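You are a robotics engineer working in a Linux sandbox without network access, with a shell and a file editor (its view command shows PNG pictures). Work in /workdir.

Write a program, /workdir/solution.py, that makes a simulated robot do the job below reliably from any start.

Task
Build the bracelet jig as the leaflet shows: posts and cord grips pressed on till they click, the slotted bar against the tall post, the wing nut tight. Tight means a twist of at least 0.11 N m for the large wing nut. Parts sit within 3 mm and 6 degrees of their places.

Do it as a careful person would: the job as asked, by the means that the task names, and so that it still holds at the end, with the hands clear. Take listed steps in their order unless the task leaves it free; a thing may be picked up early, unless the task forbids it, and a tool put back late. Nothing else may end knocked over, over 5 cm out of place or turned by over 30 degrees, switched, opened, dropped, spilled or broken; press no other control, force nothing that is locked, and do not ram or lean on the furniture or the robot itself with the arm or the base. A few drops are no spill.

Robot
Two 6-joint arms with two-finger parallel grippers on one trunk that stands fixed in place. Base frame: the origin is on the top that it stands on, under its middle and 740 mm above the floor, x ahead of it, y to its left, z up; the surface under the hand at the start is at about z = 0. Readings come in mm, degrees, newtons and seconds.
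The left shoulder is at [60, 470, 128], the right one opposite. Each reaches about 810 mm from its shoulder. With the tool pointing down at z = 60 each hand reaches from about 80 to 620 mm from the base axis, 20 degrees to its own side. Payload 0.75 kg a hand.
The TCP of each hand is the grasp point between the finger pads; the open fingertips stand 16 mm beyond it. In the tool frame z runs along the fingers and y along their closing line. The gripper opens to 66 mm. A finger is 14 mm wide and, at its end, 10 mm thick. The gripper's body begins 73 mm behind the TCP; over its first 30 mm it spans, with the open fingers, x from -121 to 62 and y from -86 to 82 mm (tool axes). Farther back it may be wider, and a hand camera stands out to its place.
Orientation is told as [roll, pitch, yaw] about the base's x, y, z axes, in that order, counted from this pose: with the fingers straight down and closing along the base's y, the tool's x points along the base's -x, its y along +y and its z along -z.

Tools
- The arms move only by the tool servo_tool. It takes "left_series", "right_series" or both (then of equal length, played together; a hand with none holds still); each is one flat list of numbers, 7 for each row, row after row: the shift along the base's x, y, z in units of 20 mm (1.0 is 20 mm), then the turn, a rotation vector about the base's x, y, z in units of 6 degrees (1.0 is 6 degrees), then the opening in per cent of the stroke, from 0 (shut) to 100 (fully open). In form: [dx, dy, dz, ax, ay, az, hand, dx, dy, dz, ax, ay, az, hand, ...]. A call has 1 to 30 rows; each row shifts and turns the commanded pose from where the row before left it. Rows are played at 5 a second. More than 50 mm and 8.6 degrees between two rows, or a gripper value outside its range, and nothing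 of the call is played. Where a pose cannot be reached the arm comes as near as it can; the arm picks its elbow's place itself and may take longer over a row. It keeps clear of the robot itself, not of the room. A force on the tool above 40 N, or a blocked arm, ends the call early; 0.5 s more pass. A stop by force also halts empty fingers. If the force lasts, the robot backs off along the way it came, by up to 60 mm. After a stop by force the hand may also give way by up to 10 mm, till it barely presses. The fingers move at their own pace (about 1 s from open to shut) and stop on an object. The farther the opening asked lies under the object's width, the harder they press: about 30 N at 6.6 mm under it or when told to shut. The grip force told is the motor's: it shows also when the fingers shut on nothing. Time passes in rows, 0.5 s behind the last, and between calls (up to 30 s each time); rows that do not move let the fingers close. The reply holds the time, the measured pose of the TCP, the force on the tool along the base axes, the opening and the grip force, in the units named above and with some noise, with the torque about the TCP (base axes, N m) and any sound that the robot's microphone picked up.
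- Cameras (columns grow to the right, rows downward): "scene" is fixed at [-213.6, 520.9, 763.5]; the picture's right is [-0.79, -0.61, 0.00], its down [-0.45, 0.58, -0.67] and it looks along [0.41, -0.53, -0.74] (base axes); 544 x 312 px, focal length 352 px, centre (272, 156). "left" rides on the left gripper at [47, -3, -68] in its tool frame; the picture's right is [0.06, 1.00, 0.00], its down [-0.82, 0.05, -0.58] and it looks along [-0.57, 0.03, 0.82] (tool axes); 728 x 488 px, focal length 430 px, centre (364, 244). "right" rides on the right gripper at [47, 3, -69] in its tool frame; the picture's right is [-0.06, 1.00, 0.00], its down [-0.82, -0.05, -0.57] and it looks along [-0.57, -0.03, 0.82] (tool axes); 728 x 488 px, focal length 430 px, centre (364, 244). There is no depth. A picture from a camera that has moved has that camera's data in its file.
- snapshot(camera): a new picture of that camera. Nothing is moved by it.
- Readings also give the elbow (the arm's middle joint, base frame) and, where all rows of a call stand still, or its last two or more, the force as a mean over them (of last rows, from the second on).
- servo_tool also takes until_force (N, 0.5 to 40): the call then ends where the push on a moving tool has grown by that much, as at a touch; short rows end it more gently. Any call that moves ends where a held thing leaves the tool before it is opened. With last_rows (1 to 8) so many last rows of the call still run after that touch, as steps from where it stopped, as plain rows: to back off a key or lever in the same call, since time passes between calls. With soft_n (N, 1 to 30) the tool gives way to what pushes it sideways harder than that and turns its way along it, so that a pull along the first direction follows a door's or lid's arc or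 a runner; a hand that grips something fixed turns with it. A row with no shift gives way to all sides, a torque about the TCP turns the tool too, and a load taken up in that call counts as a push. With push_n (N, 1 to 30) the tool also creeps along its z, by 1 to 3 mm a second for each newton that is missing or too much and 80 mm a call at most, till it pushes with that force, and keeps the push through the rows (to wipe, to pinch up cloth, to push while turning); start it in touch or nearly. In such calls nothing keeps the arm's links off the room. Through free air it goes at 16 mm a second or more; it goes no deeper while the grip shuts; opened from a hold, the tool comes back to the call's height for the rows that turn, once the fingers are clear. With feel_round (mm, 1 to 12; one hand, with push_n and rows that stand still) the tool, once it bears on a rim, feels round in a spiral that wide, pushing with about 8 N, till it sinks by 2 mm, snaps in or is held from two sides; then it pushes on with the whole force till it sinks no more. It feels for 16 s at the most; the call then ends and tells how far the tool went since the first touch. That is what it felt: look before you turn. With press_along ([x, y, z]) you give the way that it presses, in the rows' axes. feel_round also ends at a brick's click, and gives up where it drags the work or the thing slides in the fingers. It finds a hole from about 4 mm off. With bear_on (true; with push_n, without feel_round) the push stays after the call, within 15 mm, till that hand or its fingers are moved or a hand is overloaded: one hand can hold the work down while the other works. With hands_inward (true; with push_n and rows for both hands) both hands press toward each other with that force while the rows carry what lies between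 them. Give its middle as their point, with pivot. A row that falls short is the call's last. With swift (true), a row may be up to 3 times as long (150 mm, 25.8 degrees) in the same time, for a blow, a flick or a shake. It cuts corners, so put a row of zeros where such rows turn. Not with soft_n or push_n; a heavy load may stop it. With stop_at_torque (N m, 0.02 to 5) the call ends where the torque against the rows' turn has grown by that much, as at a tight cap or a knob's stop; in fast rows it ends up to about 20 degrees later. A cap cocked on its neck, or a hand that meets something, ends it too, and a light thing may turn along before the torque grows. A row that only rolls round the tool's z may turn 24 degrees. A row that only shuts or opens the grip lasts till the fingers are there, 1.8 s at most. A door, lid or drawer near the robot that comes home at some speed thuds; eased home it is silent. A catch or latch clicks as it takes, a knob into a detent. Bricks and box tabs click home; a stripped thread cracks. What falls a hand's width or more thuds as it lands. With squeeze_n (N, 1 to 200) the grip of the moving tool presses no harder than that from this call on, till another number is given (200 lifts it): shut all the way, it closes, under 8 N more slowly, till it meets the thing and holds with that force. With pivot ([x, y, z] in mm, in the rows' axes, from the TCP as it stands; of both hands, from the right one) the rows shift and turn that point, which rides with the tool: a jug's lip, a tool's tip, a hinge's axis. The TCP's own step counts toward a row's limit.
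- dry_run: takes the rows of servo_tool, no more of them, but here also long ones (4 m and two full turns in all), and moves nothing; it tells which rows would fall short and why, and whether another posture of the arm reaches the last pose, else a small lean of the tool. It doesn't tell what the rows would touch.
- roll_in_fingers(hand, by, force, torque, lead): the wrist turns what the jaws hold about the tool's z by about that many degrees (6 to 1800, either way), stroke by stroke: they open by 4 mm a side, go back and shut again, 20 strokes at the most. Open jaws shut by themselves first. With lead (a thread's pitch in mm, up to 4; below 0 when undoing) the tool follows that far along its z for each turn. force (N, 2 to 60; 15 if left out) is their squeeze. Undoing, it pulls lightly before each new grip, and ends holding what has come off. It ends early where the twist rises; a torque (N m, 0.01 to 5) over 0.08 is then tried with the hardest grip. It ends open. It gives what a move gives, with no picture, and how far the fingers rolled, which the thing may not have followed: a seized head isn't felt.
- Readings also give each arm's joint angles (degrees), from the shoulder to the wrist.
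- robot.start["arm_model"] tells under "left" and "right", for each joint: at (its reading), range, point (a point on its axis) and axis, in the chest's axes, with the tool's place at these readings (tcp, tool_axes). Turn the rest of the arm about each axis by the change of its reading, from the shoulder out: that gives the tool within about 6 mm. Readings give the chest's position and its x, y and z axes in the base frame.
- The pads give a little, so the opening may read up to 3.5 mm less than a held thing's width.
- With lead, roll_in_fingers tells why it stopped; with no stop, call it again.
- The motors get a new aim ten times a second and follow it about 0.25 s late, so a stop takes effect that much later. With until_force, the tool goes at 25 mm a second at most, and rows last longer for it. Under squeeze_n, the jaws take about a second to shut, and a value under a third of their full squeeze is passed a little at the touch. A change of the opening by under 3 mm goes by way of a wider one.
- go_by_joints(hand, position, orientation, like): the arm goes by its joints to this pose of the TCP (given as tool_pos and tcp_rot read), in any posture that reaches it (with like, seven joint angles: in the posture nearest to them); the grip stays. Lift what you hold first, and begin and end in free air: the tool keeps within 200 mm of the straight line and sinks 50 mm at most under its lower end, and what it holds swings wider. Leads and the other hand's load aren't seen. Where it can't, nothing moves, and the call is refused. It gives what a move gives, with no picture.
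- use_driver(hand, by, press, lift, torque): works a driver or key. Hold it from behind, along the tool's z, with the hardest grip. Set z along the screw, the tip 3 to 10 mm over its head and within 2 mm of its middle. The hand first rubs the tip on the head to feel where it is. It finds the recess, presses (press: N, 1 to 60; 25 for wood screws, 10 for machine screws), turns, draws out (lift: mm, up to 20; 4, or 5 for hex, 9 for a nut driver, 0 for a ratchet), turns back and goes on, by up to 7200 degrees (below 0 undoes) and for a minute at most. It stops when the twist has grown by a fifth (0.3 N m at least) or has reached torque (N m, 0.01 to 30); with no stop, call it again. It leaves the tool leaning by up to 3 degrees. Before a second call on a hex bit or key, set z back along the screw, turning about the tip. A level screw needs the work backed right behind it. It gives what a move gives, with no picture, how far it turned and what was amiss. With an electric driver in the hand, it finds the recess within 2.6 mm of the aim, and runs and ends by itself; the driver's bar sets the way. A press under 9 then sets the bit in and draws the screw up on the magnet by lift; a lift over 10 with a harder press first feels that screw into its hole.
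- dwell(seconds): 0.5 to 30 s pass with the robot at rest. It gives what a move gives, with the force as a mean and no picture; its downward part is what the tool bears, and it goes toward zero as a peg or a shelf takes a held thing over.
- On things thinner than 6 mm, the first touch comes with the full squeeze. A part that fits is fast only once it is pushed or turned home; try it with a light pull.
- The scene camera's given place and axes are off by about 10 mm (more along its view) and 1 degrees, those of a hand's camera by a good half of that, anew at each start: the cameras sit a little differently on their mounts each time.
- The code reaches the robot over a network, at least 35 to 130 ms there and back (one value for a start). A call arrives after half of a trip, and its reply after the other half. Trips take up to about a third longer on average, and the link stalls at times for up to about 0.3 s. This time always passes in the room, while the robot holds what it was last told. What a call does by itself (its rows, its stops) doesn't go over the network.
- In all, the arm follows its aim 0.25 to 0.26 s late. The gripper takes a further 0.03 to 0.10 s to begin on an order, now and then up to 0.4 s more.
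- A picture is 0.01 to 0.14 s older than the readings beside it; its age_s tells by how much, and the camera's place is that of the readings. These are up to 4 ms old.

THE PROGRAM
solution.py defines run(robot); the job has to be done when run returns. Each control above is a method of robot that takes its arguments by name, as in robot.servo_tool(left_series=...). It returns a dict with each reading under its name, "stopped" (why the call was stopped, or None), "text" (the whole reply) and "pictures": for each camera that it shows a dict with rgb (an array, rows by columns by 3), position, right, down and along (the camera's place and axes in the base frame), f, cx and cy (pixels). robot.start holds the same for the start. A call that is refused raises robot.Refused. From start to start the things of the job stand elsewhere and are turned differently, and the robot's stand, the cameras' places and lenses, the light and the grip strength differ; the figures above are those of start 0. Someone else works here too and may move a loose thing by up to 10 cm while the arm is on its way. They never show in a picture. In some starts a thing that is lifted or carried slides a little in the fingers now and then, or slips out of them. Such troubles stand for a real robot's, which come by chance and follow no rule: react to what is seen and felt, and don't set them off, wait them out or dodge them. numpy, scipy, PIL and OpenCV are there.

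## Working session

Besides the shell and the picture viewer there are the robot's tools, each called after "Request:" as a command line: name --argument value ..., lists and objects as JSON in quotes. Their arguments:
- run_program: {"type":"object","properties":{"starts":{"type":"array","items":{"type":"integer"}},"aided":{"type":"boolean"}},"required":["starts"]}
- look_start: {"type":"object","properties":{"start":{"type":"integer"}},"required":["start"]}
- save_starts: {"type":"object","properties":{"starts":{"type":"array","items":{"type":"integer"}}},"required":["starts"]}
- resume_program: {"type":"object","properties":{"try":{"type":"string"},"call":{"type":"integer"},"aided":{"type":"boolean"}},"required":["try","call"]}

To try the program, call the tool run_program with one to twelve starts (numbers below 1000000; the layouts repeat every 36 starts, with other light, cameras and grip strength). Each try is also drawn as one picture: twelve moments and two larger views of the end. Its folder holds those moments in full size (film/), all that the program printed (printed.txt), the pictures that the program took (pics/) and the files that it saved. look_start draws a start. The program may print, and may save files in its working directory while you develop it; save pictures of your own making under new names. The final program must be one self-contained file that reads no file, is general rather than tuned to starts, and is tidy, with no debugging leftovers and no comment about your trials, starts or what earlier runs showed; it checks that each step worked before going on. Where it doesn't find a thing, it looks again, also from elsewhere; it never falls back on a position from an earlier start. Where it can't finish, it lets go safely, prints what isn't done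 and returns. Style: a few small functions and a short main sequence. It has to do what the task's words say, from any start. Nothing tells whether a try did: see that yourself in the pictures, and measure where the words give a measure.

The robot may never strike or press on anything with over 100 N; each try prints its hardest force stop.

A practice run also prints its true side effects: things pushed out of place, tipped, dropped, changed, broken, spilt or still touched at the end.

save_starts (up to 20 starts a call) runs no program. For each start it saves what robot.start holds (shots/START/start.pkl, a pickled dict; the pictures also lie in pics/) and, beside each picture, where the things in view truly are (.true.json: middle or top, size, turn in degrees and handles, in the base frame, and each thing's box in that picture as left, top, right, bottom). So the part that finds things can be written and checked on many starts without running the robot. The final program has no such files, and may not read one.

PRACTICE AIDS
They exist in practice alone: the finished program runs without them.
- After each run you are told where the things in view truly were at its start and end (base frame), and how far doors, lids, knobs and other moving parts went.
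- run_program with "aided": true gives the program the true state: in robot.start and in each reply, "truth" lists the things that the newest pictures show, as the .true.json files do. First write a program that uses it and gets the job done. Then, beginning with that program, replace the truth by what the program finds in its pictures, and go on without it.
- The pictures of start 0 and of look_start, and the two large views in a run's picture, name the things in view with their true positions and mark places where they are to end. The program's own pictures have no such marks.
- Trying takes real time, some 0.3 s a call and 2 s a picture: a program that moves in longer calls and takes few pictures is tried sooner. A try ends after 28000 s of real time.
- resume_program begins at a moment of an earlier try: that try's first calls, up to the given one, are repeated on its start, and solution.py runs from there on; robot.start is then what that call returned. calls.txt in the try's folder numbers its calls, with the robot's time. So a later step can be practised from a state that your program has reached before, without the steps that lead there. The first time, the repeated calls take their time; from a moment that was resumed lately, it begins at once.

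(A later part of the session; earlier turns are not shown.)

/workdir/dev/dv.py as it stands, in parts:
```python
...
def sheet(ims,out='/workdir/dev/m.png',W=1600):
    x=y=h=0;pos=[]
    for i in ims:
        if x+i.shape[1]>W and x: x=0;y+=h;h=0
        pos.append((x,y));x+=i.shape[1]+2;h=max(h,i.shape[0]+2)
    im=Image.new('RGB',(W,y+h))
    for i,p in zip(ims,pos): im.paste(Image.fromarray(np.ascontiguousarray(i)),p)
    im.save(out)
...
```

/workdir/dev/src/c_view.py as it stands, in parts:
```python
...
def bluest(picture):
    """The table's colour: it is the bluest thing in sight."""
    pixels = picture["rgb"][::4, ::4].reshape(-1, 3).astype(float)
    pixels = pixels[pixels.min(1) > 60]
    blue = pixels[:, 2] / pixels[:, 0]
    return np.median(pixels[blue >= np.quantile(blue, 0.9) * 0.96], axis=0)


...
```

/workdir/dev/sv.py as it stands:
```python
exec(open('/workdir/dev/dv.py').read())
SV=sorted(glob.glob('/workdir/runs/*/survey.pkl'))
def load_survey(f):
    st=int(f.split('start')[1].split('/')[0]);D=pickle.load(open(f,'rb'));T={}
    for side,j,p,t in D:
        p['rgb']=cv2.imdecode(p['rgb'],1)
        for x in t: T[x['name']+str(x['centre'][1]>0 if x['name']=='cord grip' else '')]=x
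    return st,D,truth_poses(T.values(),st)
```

View /workdir/dev/m.png

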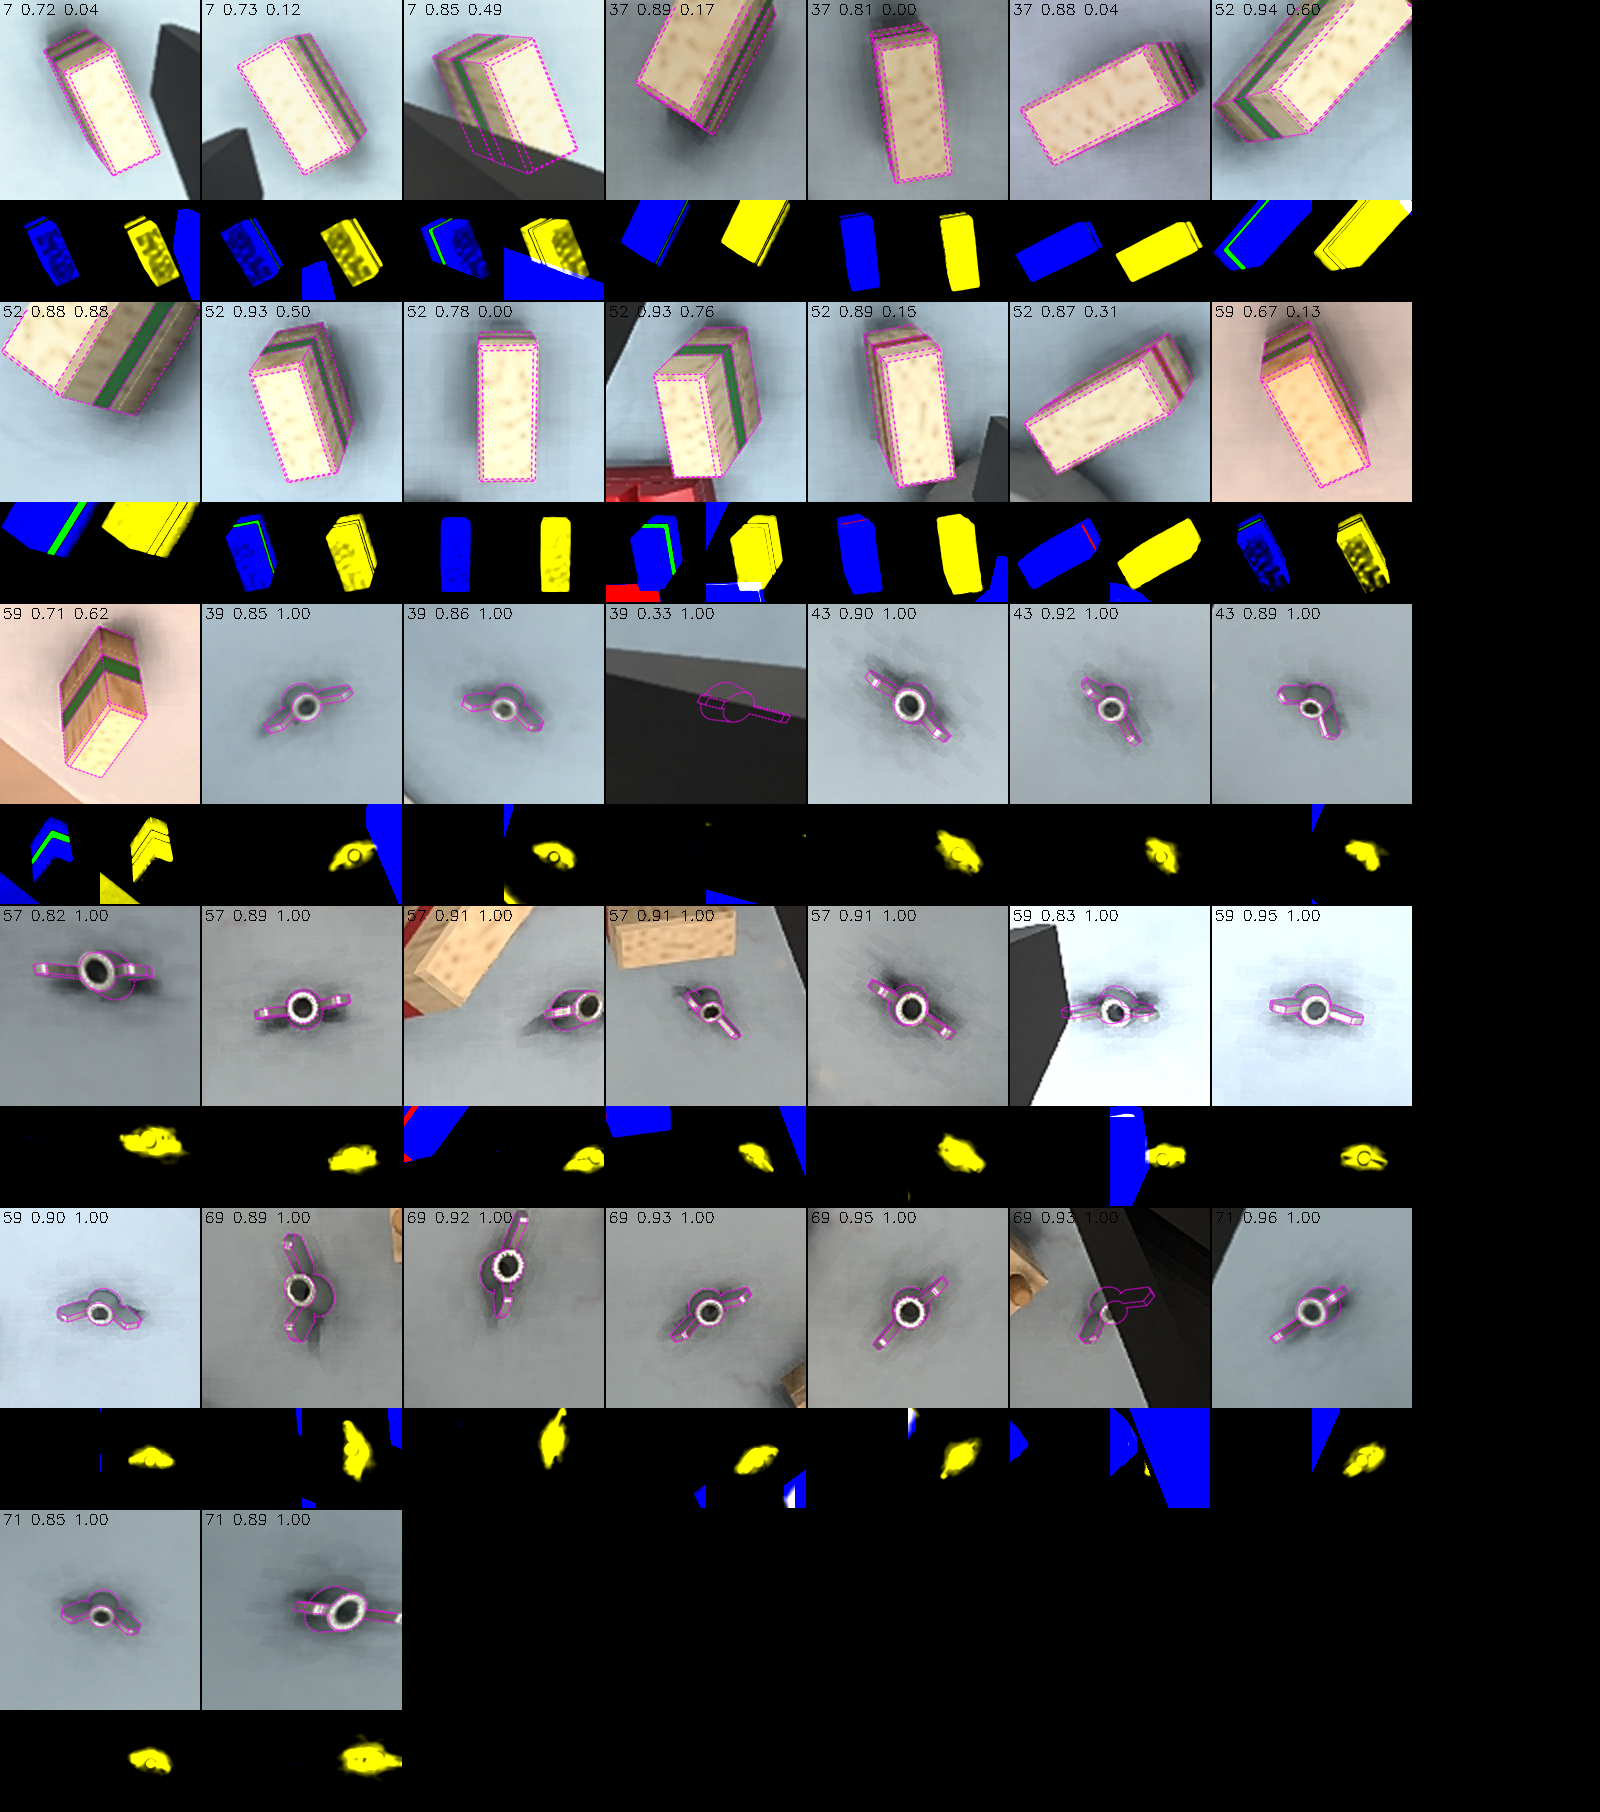

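```bash
cd /workdir/dev; python - <<'E'
exec(open('/workdir/dev/sv.py').read())
ims=[]
for f in SV:
    st,D,W=load_survey(f)
    if st in(59,37,69): print(st,[bluest(p).astype(int).tolist() for _,j,p,t in D])
    if st==59: ims+=[cv2.resize(d[2]['rgb'],None,fx=.43,fy=.43,interpolation=cv2.INTER_AREA) for d in D]
    if st==37: ims+=[cv2.resize(d[2]['rgb'],None,fx=.43,fy=.43,interpolation=cv2.INTER_AREA) for d in D[:5]]
sheet(ims)
E
```

```text
37 [[151, 165, 171], [164, 178, 185], [163, 177, 184], [174, 188, 196], [145, 158, 164], [162, 173, 190], [152, 162, 180], [150, 160, 177], [155, 165, 182], [166, 175, 192]]
59 [[205, 222, 236], [191, 208, 222], [216, 235, 251], [203, 222, 235], [192, 208, 222], [217, 193, 180], [240, 215, 200], [246, 219, 204], [248, 221, 207], [230, 205, 192]]
69 [[173, 183, 183], [155, 164, 165], [167, 178, 179], [150, 161, 163], [158, 166, 166], [146, 150, 148], [136, 140, 140], [150, 154, 153], [144, 149, 149], [146, 149, 147]]
```

View /workdir/dev/m.png

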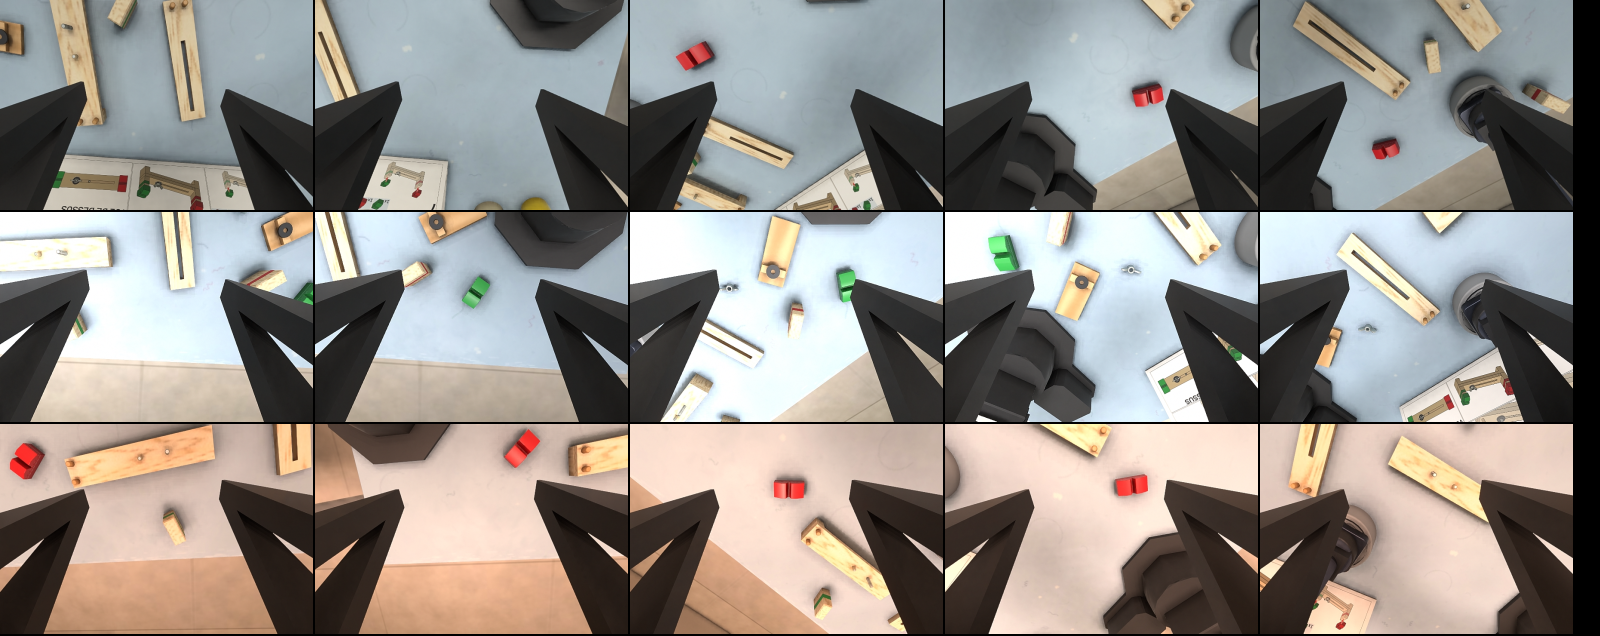

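```bash
cd /workdir; ls dev dev/src runs | head -120; wc -l dev/src/*.py
```

```text
dev:
an1.py
an2.py
an3.py
an4.py
an5.py
an6.py
an7.py
cal_finger.py
cal_parts.py
cov.py
crop.py
dv.py
hooks.py
kin.py
lay.py
lib0.py
m.png
m2.png
m3.png
mont.py
o1.txt
obs0.pkl
obs14.pkl
obs4.pkl
old
ov.py
ov0.png
ov1.png
ov2.png
src
sv.py
t_008_right.png
t_022_right.png
t_027_right.png
t_find.py
t_show.py

dev/src:
a_shapes.py
b_parts.py
c_view.py
d_search.py
e_reach.py
f_arm.py
g_world.py

runs:
002_start1
004_start0
005_start0
006_start0
007_start0
007_start14
007_start4
008_start0
009_start0
010_start0
011_start10
011_start29
011_start7
012_start37
012_start39
012_start41
012_start43
012_start48
012_start51
012_start52
012_start57
012_start59
012_start65
012_start69
012_start71
  120 dev/src/a_shapes.py
   52 dev/src/b_parts.py
  153 dev/src/c_view.py
   66 dev/src/d_search.py
   50 dev/src/e_reach.py
   76 dev/src/f_arm.py
  147 dev/src/g_world.py
  664 total
```

```bash
cd /workdir/dev/src; cat a_shapes.py b_parts.py c_view.py
```

```text
import collections
import functools
import itertools

import cv2
import numpy as np
from scipy.linalg import block_diag
from scipy.spatial import ConvexHull
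from scipy.spatial.transform import Rotation

TABLE, WOOD, BEECH, RED, GREEN, DARK, STEEL, FINGER = range(8)


def pose(at=(0, 0, 0), turn=(0, 0, 0)):
    """4x4 pose from a place and a rotation vector in degrees."""
    m = np.eye(4)
    m[:3, :3] = cv2.Rodrigues(np.radians(turn, dtype=float))[0]
    m[:3, 3] = at
    return m


def flat(x, y, z=0, yaw=0):
    return pose((x, y, z), (0, 0, yaw))


def inv(m):
    return np.linalg.inv(m)


def apply(m, points):
    return np.asarray(points, float) @ m[:3, :3].T + m[:3, 3]


def turn_of(m):
    return Rotation.from_matrix(m[:3, :3]).as_rotvec(degrees=True)


def yaw_of(m):
    return np.degrees(np.arctan2(m[1, 0] - m[0, 1], m[0, 0] + m[1, 1]))


def tilt_of(m):
    return np.degrees(np.arccos(np.clip(m[..., 2, 2], -1, 1)))


def nudge(m, x):
    return m @ pose(x[:3], x[3:])


def gap(a, b):
    """Shift (mm) and turn (degrees) from pose a to pose b, in a's axes."""
    d = inv(a) @ b
    return np.r_[d[:3, 3], turn_of(d)]


def carried(m):
    """Maps a small nudge in the frame m to the same motion told in m's parent frame."""
    r = m[:3, :3]
    return np.block([[r, np.radians(np.cross(m[:3, 3], r.T).T)], [0 * r, r]])


def spread(*sigmas):
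    return np.diag(np.square(np.array(sigmas, float)))


def unit(v):
    return v / (np.linalg.norm(v, axis=-1, keepdims=True) + 1e-12)


def box(xs, ys, zs):
    return np.array(list(itertools.product(xs, ys, zs)), float)


def rod(x, y, *rings):
    """A round solid about an upright axis, from (radius, height) rings."""
    a = np.radians(np.arange(0, 360, 18))
    return np.vstack([np.c_[x + r * np.cos(a), y + r * np.sin(a), z + 0 * a] for r, z in rings])


class Shape:
    """A union of convex solids, each (material, corner points), with points sampled along its edges."""

    def __init__(self, *solids, step=2.0):
        self.solids = solids
        self.planes, rows = [], []
        for material, points in solids:
            hull = ConvexHull(points)
            self.planes.append(np.unique(hull.equations.round(5), axis=0))
            for i, k in np.argwhere(hull.neighbors > np.arange(len(hull.neighbors))[:, None]):
                n1, n2 = hull.equations[[i, hull.neighbors[i, k]], :3]
                a, b = points[np.delete(hull.simplices[i], k)]
                if n1 @ n2 < 0.9995:
                    count = max(1, round(np.linalg.norm(b - a) / step))
                    rows += [[*(a + (b - a) * (j + 0.5) / count), *(b - a) / count, *n1, *n2, material]
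                             for j in range(count)]
        rows = np.array(rows)
        p, n1, n2 = rows[:, :3], rows[:, 6:9], rows[:, 9:12]
        side1, side2, both = (self.holds(p + 0.05 * n) for n in (n1 - n2, n2 - n1, n1 + n2))
        rows = rows[~(side1 & side2) & (both | ~(side1 | side2))]
        self.point, self.along, self.n1, self.n2 = np.split(rows[:, :12], 4, axis=1)
        self.material = rows[:, 12].astype(int)

    def holds(self, points):
        return np.any([(points @ q[:, :3].T + q[:, 3]).max(1) < 0 for q in self.planes], axis=0)


def cast(bodies, rays):
    """Depth, material and normal of what each ray from the camera meets first; bodies are (shape, pose in camera)."""
    depth, material, normal = np.full(len(rays), np.inf), np.full(len(rays), TABLE), np.zeros((len(rays), 3))
    for shape, m in bodies:
        origin, local = inv(m)[:3, 3], rays @ m[:3, :3]
        for (kind, _), q in zip(shape.solids, shape.planes):
            slope = local @ q[:, :3].T + 1e-12
            t = -(q[:, :3] @ origin + q[:, 3]) / slope
            entry = np.where(slope < 0, t, -np.inf)
            near = entry.max(1)
            hit = (near < np.where(slope > 0, t, np.inf).min(1)) & (near > 0) & (near < depth)
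            depth[hit], material[hit] = near[hit], kind
            normal[hit] = q[entry[hit].argmax(1), :3] @ m[:3, :3].T
    return depth, material, normal


def dowels(x, y, z):
    return [(BEECH, rod(x, side * y, (4.1, z - 1), (4.1, z + 10), (2.6, z + 12))) for side in (-1, 1)]


def pin(x, top):
    return STEEL, rod(x, 0, (2.85, 29), (2.85, top - 1), (2.05, top))


def post(height, band):
    block = np.vstack([box((-9, 9), (-21, 21), (0, height - 2.1)), box((-7.7, 7.7), (-19.7, 19.7), [height])])
    return Shape((WOOD, block), (band, box((-9.15, 9.15), (-21.15, 21.15), (height - 29.1, height - 19.1))))


def cord_grip(colour):
    profile = (0.7, 14.4), (24.5, 14.4), (24.5, 17.5), (12.5, 24.3), (4, 24.3)
    hump = np.array([(x, y, z) for x in (-12.2, 12.2) for y, z in profile])
    return Shape((colour, box((-12.2, 12.2), (-24.5, 24.5), (0, 14.4))), (colour, hump), (colour, hump * [1, -1, 1]))


def wing_nut():
    profile = (4, 3), (8.9, 3), (16.4, 10.5), (16, 14), (11.6, 16.3), (4, 8.8)
    wing = np.array([(x, y, z) for y in (-1.3, 1.3) for x, z in profile])
    return Shape((STEEL, rod(0, 0, (6.8, 0), (5.3, 9.5))), (STEEL, wing), (STEEL, wing * [-1, 1, 1]),
                 (STEEL, rod(0, 0, (3.25, 9), (3.25, 9.55))), step=1.0)


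@functools.cache
def fingers(opening):
    finger = np.vstack([box((-1.2, 8.8), (0, 1.4), [16]), box((-28.4, 22), (7.5, 34), [-56])]) + [0, opening / 2, 0]
    return Shape((FINGER, finger), (FINGER, finger * [1, -1, 1]), step=3.0)


SHAPES = {
    "base": Shape((WOOD, box((-104, 104), (-20.9, 20.9), (19.2, 29.8))),
                  *[(WOOD, box((end * 86, end * 104), (-20.9, 20.9), (0, 19.2))) for end in (-1, 1)],
                  *dowels(-95, 12.45, 29.8), pin(4, 40), pin(42, 53.7)),
    "tall post": post(58, RED),
    "bar": Shape(*[(WOOD, box((-95, 95), (side * 3.45, side * 20.9), (0.5, 10.8))) for side in (-1, 1)],
                 *[(WOOD, box(end, (-3.45, 3.45), (0.5, 10.8))) for end in ((-95, -79.6), (36.7, 95))],
                 *dowels(86, 9, 10.8)),
    "washer": Shape((DARK, rod(0, 0, (11, 0), (11, 3))), (BEECH, rod(0, 0, (3.4, 2), (3.4, 3.05)))),
    "wing nut": wing_nut(),
    "short post": post(47, GREEN),
    "red grip": cord_grip(RED),
    "green grip": cord_grip(GREEN),
    "rest": Shape((BEECH, box((-50, 50), (-22, 22), (0, 7))), (BEECH, box((-33, -21), (-20, 20), (6, 15.7)))),
    "leaflet": Shape((WOOD, np.vstack([box((-210, 210), (-96, -90), [0]), box((-210, 210), (38, 44), [265])])), step=10),
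    "robot": Shape((DARK, rod(0, 0, (44, 0), (44, 40))), (DARK, np.vstack([rod(0, 0, (33, 40)), rod(-76, 0, (24, 260))])),
                   *[(DARK, rod(60, y, (r, 0), (r, top))) for y in (-470, 470) for r, top in ((108, 18), (76, 150))], step=20),
}


def ramp(x, lo, hi):
    return np.clip((x - lo) / (hi - lo), 0, 1)


def bluest(picture):
    """The table's colour: it is the bluest thing in sight."""
    pixels = picture["rgb"][::4, ::4].reshape(-1, 3).astype(float)
    pixels = pixels[pixels.min(1) > 60]
    blue = pixels[:, 2] / pixels[:, 0]
    return np.median(pixels[blue >= np.quantile(blue, 0.9) * 0.96], axis=0)


def told_pose(picture):
    m = pose(picture["position"])
    m[:3, :3] = Rotation.from_matrix(np.c_[picture["right"], picture["down"], picture["along"]]).as_matrix()
    return m


class View:
    """One picture of a hand's camera, with how well each pixel's colour fits each material."""

    def __init__(self, arm, picture):
        self.arm, self.joints, self.fingers = arm, arm.joints, fingers(round(arm.width))
        self.rgb, self.table_colour = picture["rgb"].astype(np.float32), arm.table_colour
        self.f, self.centre = picture["f"], np.array([picture["cx"], picture["cy"]]) - 0.5
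        r, g, b = cv2.split(np.log((cv2.GaussianBlur(self.rgb, (0, 0), 0.6) + 6) / (self.table_colour + 6)))
        warm, pink, light = r - b, r - g, (r + g + b) / 3
        dark = ramp(light, -0.65, -1.0) * ramp(np.abs(pink), 0.45, 0.3) * ramp(warm, 0.55, 0.4)
        red, green = ramp(pink - 0.5 * (g - b), 0.4, 0.65), ramp(g - np.maximum(r, b), 0.15, 0.35)
        wood = ramp(warm, 0.18, 0.34) * (1 - dark) * (1 - red) * (1 - green)
        table = np.clip(1 - wood - dark - red - green, 0, 1)
        self.fits = np.dstack([table, wood, wood, red, green, dark, 1 - red - green, dark]).astype(np.float32)

    def camera(self):
        return self.arm.camera(self.joints)

    def project(self, p):
        return p[..., :2] / np.maximum(p[..., 2:], 1) * self.f + self.centre

    def rays(self, uv):
        return np.c_[(uv - self.centre) / self.f, np.ones(len(uv))]

    def ground(self, uv, height):
        """Where the pixels' rays meet a level plane."""
        camera = self.camera()
        rays = self.rays(uv) @ camera[:3, :3].T
        return camera[:2, 3] + rays[:, :2] * (camera[2, 3] - height) / np.maximum(-rays[:, 2:], 0.01)

    def inside(self, uv, margin=2):
        return ((uv > margin) & (uv < np.array(self.rgb.shape[1::-1]) - 1 - margin)).all(-1)

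    def mask(self, bodies, margin):
        """1 where the bodies (shape, pose in the camera's frame) cover the picture."""
        image = np.zeros(self.rgb.shape[:2], np.float32)
        for shape, m in bodies:
            for _, corners in shape.solids:
                corners = apply(m, corners)
                if corners[:, 2].min() > 1:
                    cv2.fillConvexPoly(image, cv2.convexHull(self.project(corners).round().astype(np.int32)), 1)
        return cv2.dilate(image, np.ones((2 * margin + 1, 2 * margin + 1)))

    def inland(self):
        """How many pixels away the table's colour is."""
        return cv2.distanceTransform((self.fits[..., TABLE] < 0.5).astype(np.uint8), cv2.DIST_L2, 3)

    def colour_of(self, shape):
        """How much each pixel looks like the shape; bare steel is told by its small lights and shades."""
        materials = set(shape.material)
        if materials != {STEEL}:
            return self.fits[..., list(materials - {STEEL, BEECH} or materials)].sum(2)
        grey = self.rgb.mean(2).astype(np.uint8)
        spots = cv2.GaussianBlur(np.abs(np.log((grey + 6.0) / (cv2.medianBlur(grey, 61) + 6.0))), (0, 0), 1.2)
        large = cv2.dilate((self.inland() > 22).astype(np.uint8), np.ones((57, 57)))
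        return ramp(spots, 0.08, 0.3).astype(np.float32) * self.fits[..., STEEL] * (1 - large)


def sample(image, uv):
    uv = uv.astype(np.float32)
    return cv2.remap(image, uv[..., 0], uv[..., 1], cv2.INTER_LINEAR, borderMode=cv2.BORDER_REPLICATE)


def visible_edges(view, shape, m, others):
    """The shape's edge points that the camera sees: index, pixel, pixel step along the edge, material on each side."""
    p = apply(m, shape.point)
    front1, front2 = (((n @ m[:3, :3].T) * p).sum(1) < 0 for n in (shape.n1, shape.n2))
    sharp = (shape.n1 * shape.n2).sum(1) < 0.88
    uv = view.project(p)
    i = np.flatnonzero(((front1 != front2) | (front1 & sharp)) & view.inside(uv) & (p[:, 2] > 20))
    step = view.project(p[i] + shape.along[i] @ m[:3, :3].T) - uv[i]
    across = unit(step[:, ::-1] * [1, -1])
    seen = cast([(shape, m), *others], view.rays(np.vstack([uv[i], uv[i] - 1.5 * across, uv[i] + 1.5 * across])))
    depth, material, normal = (np.split(a, 3) for a in seen)
    alike = (material[1] == material[2]) & (((normal[1] * normal[2]).sum(1) > 0.9) | (material[1] == FINGER))
    keep = (depth[0] > p[i, 2] - 0.5) & (np.minimum(depth[1], depth[2]) > p[i, 2] * 0.9) & ~alike
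    return i[keep], uv[i][keep], step[keep], np.c_[material[1], material[2]][keep]


def edge_strength(view, uv, step, sides, reach):
    """For each edge point, how much the picture looks like that edge at each pixel offset across it."""
    across = unit(step[:, ::-1] * [1, -1])
    line = uv[:, None] + np.arange(-reach - 2, reach + 3)[:, None] * across[:, None]
    colour = sum(sample(view.rgb, line + k * step[:, None]) for k in (-0.4, -0.2, 0, 0.2, 0.4)) / 5
    slope = np.linalg.norm(colour[:, 3:-1] - colour[:, 1:-3], axis=2)
    slope /= np.sqrt(colour[:, 2:-2].mean(2) + 20) * 0.12 * np.sqrt(view.table_colour.mean() / 170)
    u, v = np.clip(line.round().astype(int), 0, np.array(view.rgb.shape[1::-1]) - 1).transpose(2, 0, 1)
    near, far = (view.fits[v, u, sides[:, k, None]] for k in (0, 1))
    tinted = (sides != STEEL).all(1)[:, None]
    near, far = (np.where((sides[:, k, None] == TABLE) & tinted, 1 - other, own)
                 for k, own, other in ((0, near, far), (1, far, near)))
    return slope / (slope + 30) * (0.1 + near[:, :-4] * far[:, 4:]) * view.inside(line[:, 2:-2], 0), across


def peaks(strength):
    """Offsets (to a fraction of a pixel) and heights of the local maxima in each row."""
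    a, b, c = strength[:, :-2], strength[:, 1:-1], strength[:, 2:]
    top = (b > a) & (b >= c)
    offset = np.arange(b.shape[1]) - b.shape[1] // 2 + top * 0.5 * (a - c) / np.minimum(a - 2 * b + c, -1e-9)
    return offset, b * top


def pixel_rates(view, m, points, across):
    """How far each point moves across its edge in the picture for each of the six ways to nudge the pose."""
    p = apply(m, points)
    way = view.f / p[:, 2:] * np.c_[across, -(across * p[:, :2]).sum(1) / p[:, 2]] @ m[:3, :3]
    return np.c_[way, np.radians(np.cross(points, way))]


def fit(view, shape, m, prior, doubt, others=(), reaches=(14, 7, 4)):
    """Moves the pose m (in the camera's frame) till the shape's edges lie on the picture's.

    doubt is the covariance of the prior pose. Gives the pose, the share of edge points that found an edge,
    and the information that the picture holds about the pose.
    """
    stiff = inv(doubt)
    for reach in reaches:
        i, uv, step, sides = visible_edges(view, shape, m, others)
        if len(i) < 8:
            return m, 0.0, 0 * stiff
        strength, across = edge_strength(view, uv, step, sides, reach)
        offset, height = peaks(strength)
        length = np.minimum(np.linalg.norm(step, axis=1), 8) / 25
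        for width in np.geomspace(reach / 2, max(reach / 6, 0.7), 5):
            miss = offset - ((view.project(apply(m, shape.point[i])) - uv) * across).sum(1)[:, None]
            odds = height ** 2 * np.exp(-0.5 * (miss / width) ** 2)
            found = odds.sum(1) / (odds.sum(1) + 0.01)
            pull = (odds * miss).sum(1) / (odds.sum(1) + 1e-9)
            rates = pixel_rates(view, m, shape.point[i], across)
            weighted = rates.T * (length * found / min(width, 1.5) ** 2)
            sure = weighted @ rates
            m = nudge(m, np.linalg.solve(sure + stiff, weighted @ pull - stiff @ gap(prior, m)))
    return m, float(np.average(found, weights=length)), sure
```

```bash
cd /workdir/dev/src; cat d_search.py e_reach.py f_arm.py
```

```text
def outline_contrast(view, own, hidden, shape, lie, places, width):
    """For many places (x, y, yaw) at once: how much more the part's colour shows inside its outline than outside."""
    size = np.linalg.norm(shape.along, axis=1)
    i = np.searchsorted(np.cumsum(size), np.linspace(0.002, 0.998, 130) * size.sum())
    point, n1, n2 = apply(lie, shape.point[i]), shape.n1[i] @ lie[:3, :3].T, shape.n2[i] @ lie[:3, :3].T
    m = np.tile(np.eye(4), (len(places), 1, 1))
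    c, s = np.cos(np.radians(places[:, 2])), np.sin(np.radians(places[:, 2]))
    m[:, 0, 0], m[:, 0, 1], m[:, 1, 0], m[:, 1, 1], m[:, :2, 3] = c, -s, s, c, places[:, :2]
    m = inv(view.camera()) @ m
    eyes = -np.einsum("hji,hj->hi", m[:, :3, :3], m[:, :3, 3])
    outline = (eyes @ n1.T > (point * n1).sum(1)) != (eyes @ n2.T > (point * n2).sum(1))
    m, shown, value = m[:, :3].astype(np.float32), outline.astype(np.float32), 0
    for sign in (1, -1):
        probe = np.c_[point - sign * width * unit(n1 + n2), np.ones(len(i))].astype(np.float32)
        uv = view.project((m @ probe.T).transpose(0, 2, 1))
        shown *= view.inside(uv) * (1 - sample(hidden, uv))
        value = value + sign * sample(own, uv)
    return (value * shown).sum(1) / (0.7 * shown.sum(1) + 0.3 * outline.sum(1))


def search(maps, shape, lie, places, keep):
    """The best few (score, pose) for a part that rests in a given way, starting from seed places (x, y, yaw).

    maps holds, for each view to be used: the view, where it shows the part's colour, and where it is hidden.
    """
    rng = np.random.default_rng(0)
    extent = np.ptp(shape.point, axis=0).max()
    width = min(7, extent / 8)
    for count in (40, 20, 10, keep):
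        score = sum(outline_contrast(*each, shape, lie, places, width) for each in maps)
        best = []
        for _ in range(count):
            best.append((score.max(), *places[score.argmax()]))
            d = places - best[-1][1:]
            apart = np.hypot(np.hypot(d[:, 0], d[:, 1]), np.radians((d[:, 2] + 90) % 180 - 90) * extent / 2)
            score[apart < (1.5 * width if count > keep else extent / 4)] = -1
        places = np.array(best)[:, 1:]
        jitter = rng.normal(size=(400 // count, count, 3)) * width * [0.8, 0.8, 100 / extent]
        places, width = np.vstack([places, *(places + jitter)]), max(width * 0.7, 2)
    return [(score, flat(x, y, 0, yaw) @ lie) for score, x, y, yaw in best]


def seed_places(view, own, hidden, height, extent):
    """Places (x, y, yaw) under the pixels that have a part's colour and lie near the table's colour."""
    v, u = np.nonzero(((own > 0.5) & (hidden < 0.5) & (view.inland() < 45))[::2, ::2])
    ground = view.ground(2.0 * np.c_[u, v], height)
    ground = ground[np.abs(ground).max(1) < 520]
    ground = ground[np.unique(ground // min(10, extent / 7) @ [1, 1000], return_index=True)[1]]
    ground = ground[::len(ground) // 900 + 1]
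    yaws = np.arange(0, 180, 15 if extent > 80 else 30)
    return np.c_[np.repeat(ground, len(yaws), 0), np.tile(yaws, len(ground))]


def agreement(view, shape, m, others):
    """How well the picture's colours match the part's (the worst of its materials), and how much of it shows."""
    uv = view.project(apply(m, shape.point))
    grid = np.stack(np.meshgrid(*np.linspace(uv.min(0), uv.max(0), 30).T), -1).reshape(-1, 2)
    depth, material, _ = cast([(shape, m)], view.rays(grid))
    grid, depth, material = (a[np.isfinite(depth)] for a in (grid, depth, material))
    shown = view.inside(grid) & (cast(others, view.rays(grid))[0] > depth)
    u, v = grid[shown].round().astype(int).T
    match = view.fits[v, u, material[shown]]
    scores = [match[material[shown] == k].mean() for k in set(material[shown]) if (material[shown] == k).sum() > 12]
    return min(scores, default=0), shown.sum() / max(len(shown), 1)


DOWN = np.diag([-1.0, 1, -1, 1])
SIDES = {"left": 1, "right": -1}
LINKS = [(0, 0, 0), (0, 0, 0), (60, 0, 300), (300, 0, 0), (0, 0, 0), (0, 0, 0)]
AXES = np.eye(3)[[2, 1, 1, 0, 1, 0]]
WRIST = pose((199.7, 0, 0), (0, -90, 0)) @ DOWN
LOW, HIGH = np.array([(-170, -98, -56, -100, 20, -167), (170, 64, 82, 100, 120, 167)])


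def shoulder(side):
    return np.array([60, 470 * SIDES[side], 128.0])


def chain(side, joints):
    """The frames of the six joints and of the tool."""
    frames = [pose(shoulder(side))]
    for link, axis, angle in zip(LINKS, AXES, joints):
        frames.append(frames[-1] @ pose(link, axis * angle))
    return frames[1:] + [frames[-1] @ WRIST]


def joints_for(side, tools):
    """Joint angles, elbow up, for one tool pose or many; the arm is stretched where it cannot reach."""
    wrist = tools @ inv(WRIST)
    x, y, z = np.moveaxis(wrist[..., :3, 3] - shoulder(side), -1, 0)
    upper, fore, crook = np.hypot(60, 300), 300, np.arctan2(60, 300)
    span = np.minimum(np.sqrt(x * x + y * y + z * z), upper + fore - 0.01)
    swing = np.arctan2(y, x)
    lift = np.arctan2(np.hypot(x, y), z) - np.arccos((upper ** 2 + span ** 2 - fore ** 2) / (2 * upper * span)) - crook
    bend = np.pi / 2 - np.arccos((upper ** 2 + fore ** 2 - span ** 2) / (2 * upper * fore)) + crook
    w = Rotation.from_euler("ZY", np.stack([swing, lift + bend], -1)).inv().as_matrix() @ wrist[..., :3, :3]
    return np.degrees(np.stack([swing, lift, bend, np.arctan2(w[..., 1, 0], -w[..., 2, 0]),
                                np.arccos(np.clip(w[..., 0, 0], -1, 1)), np.arctan2(w[..., 0, 1], w[..., 0, 2])], -1))


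def strain(side, tools):
    """How awkward tool poses are for an arm: 0 when easy, infinite beyond its reach."""
    joints = joints_for(side, tools)
    room = np.minimum(joints - LOW, HIGH - joints)
    cost = (np.maximum(1 - room / [10, 10, 30, 10, 15, 15], 0) ** 2) @ [1, 1, 3, 1, 1, 1]
    return np.where(room.min(-1) < 0, np.inf, cost)


def hand_spheres(opening):
    """Spheres (x, y, z, radius) in the tool's frame that cover the fingers and the gripper's body."""
    finger = np.array([(3.8, 3, 10, 6), (2.5, 6, -3, 10), (1, 10, -22, 16), (-2, 18, -46, 22)]) + [0, opening / 2, 0, 0]
    body = [(0, y, -100, 32) for y in (-56, -20, 20, 56)]
    body += [(44, 0, -82, 20), (-55, 0, -115, 28), (-92, 0, -108, 36), (0, 0, -150, 42), (0, 0, -205, 42)]
    return np.vstack([finger, finger * [1, -1, 1, 1], body])


class Trouble(Exception):
    """A step did not go as planned."""


class Arm:
    """One arm. Poses are true ones, in the base frame; the offsets and the mount turn them into what the arm reads."""

    def __init__(self, robot, side):
        self.robot, self.side = robot, side
        self.opening, self.held, self.grip = 66, None, None
        self.note(robot.start)
        self.table_colour = None
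        self.offsets, self.mount = np.zeros(6), inv(self.reading) @ told_pose(robot.start["pictures"][side])
        self.hand_eye = inv(self.mount)

    def note(self, reply):
        self.reply, self.width = reply, reply[self.side + "_grip_width"]
        self.reading = pose(reply[self.side + "_tool_pos"])
        self.reading[:3, :3] = Rotation.from_euler("xyz", reply[self.side + "_tcp_rot"], degrees=True).as_matrix()
        self.reading = self.reading @ DOWN
        self.joints = joints_for(self.side, self.reading)

    def camera(self, joints=None):
        return chain(self.side, (self.joints if joints is None else joints) + self.offsets)[-1] @ self.mount

    def tool(self):
        return self.camera() @ self.hand_eye

    def joints_at(self, tool):
        return joints_for(self.side, tool @ inv(self.mount @ self.hand_eye)) - self.offsets

    def play(self, tools, **options):
        """Moves through these poses, one a row. False if the move was cut short."""
        path = [self.reading] + [chain(self.side, self.joints_at(tool))[-1] for tool in tools]
        rows = [[*(b - a)[:3, 3] / 20, *turn_of(b @ inv(a)) / 6, self.opening / 0.66] for a, b in zip(path, path[1:])]
        for first in range(0, len(rows), 30):
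            series = np.ravel(rows[first:first + 30]).tolist()
            self.note(self.robot.servo_tool(**{self.side + "_series": series}, **options))
            if self.reply["stopped"] or "short by" in self.reply["text"]:
                return False
        return True

    def slide(self, goal, pace=20, **options):
        """Moves in a straight line, at most pace mm a row."""
        start = self.tool()
        step = gap(start, goal)
        count = int(max(np.linalg.norm(step[:3]) / pace, np.linalg.norm(step[3:]) / 6)) + 1
        return self.play([nudge(start, step * (k + 1) / count) for k in range(count)], **options)

    def settle(self, goal, within=(0.5, 1.5), point=np.eye(4), tries=8):
        """Works against the joints' friction till a point of the tool is near enough its goal (sideways, in height)."""
        for _ in range(tries):
            miss = ((goal - self.tool()) @ point)[:3, 3]
            if np.hypot(*miss[:2]) < within[0] and abs(miss[2]) < within[1] and abs(gap(self.tool(), goal)[3:]).max() < 1:
                return True
            if not self.slide(goal):
                break
        return False

    def set_fingers(self, opening, **options):
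        self.opening = opening
        self.play([self.tool()], **options)

    def snapshot(self):
        return self.robot.snapshot(camera=self.side)["pictures"][self.side]

    def find_fingers(self, view):
        """Learns how the camera sits on the gripper from where the fingers show in its picture."""
        doubt = spread(8, 8, 8, 0.6, 0.6, 0.6)
        m, support, _ = fit(view, view.fingers, self.hand_eye, self.hand_eye, doubt, reaches=(60, 40, 25, 14, 7, 4))
        trace("fingers", self.side, support, gap(self.hand_eye, m))  #dev
        if support > 0.85:
            self.hand_eye, self.mount = m, inv(m)
        return support > 0.85
```

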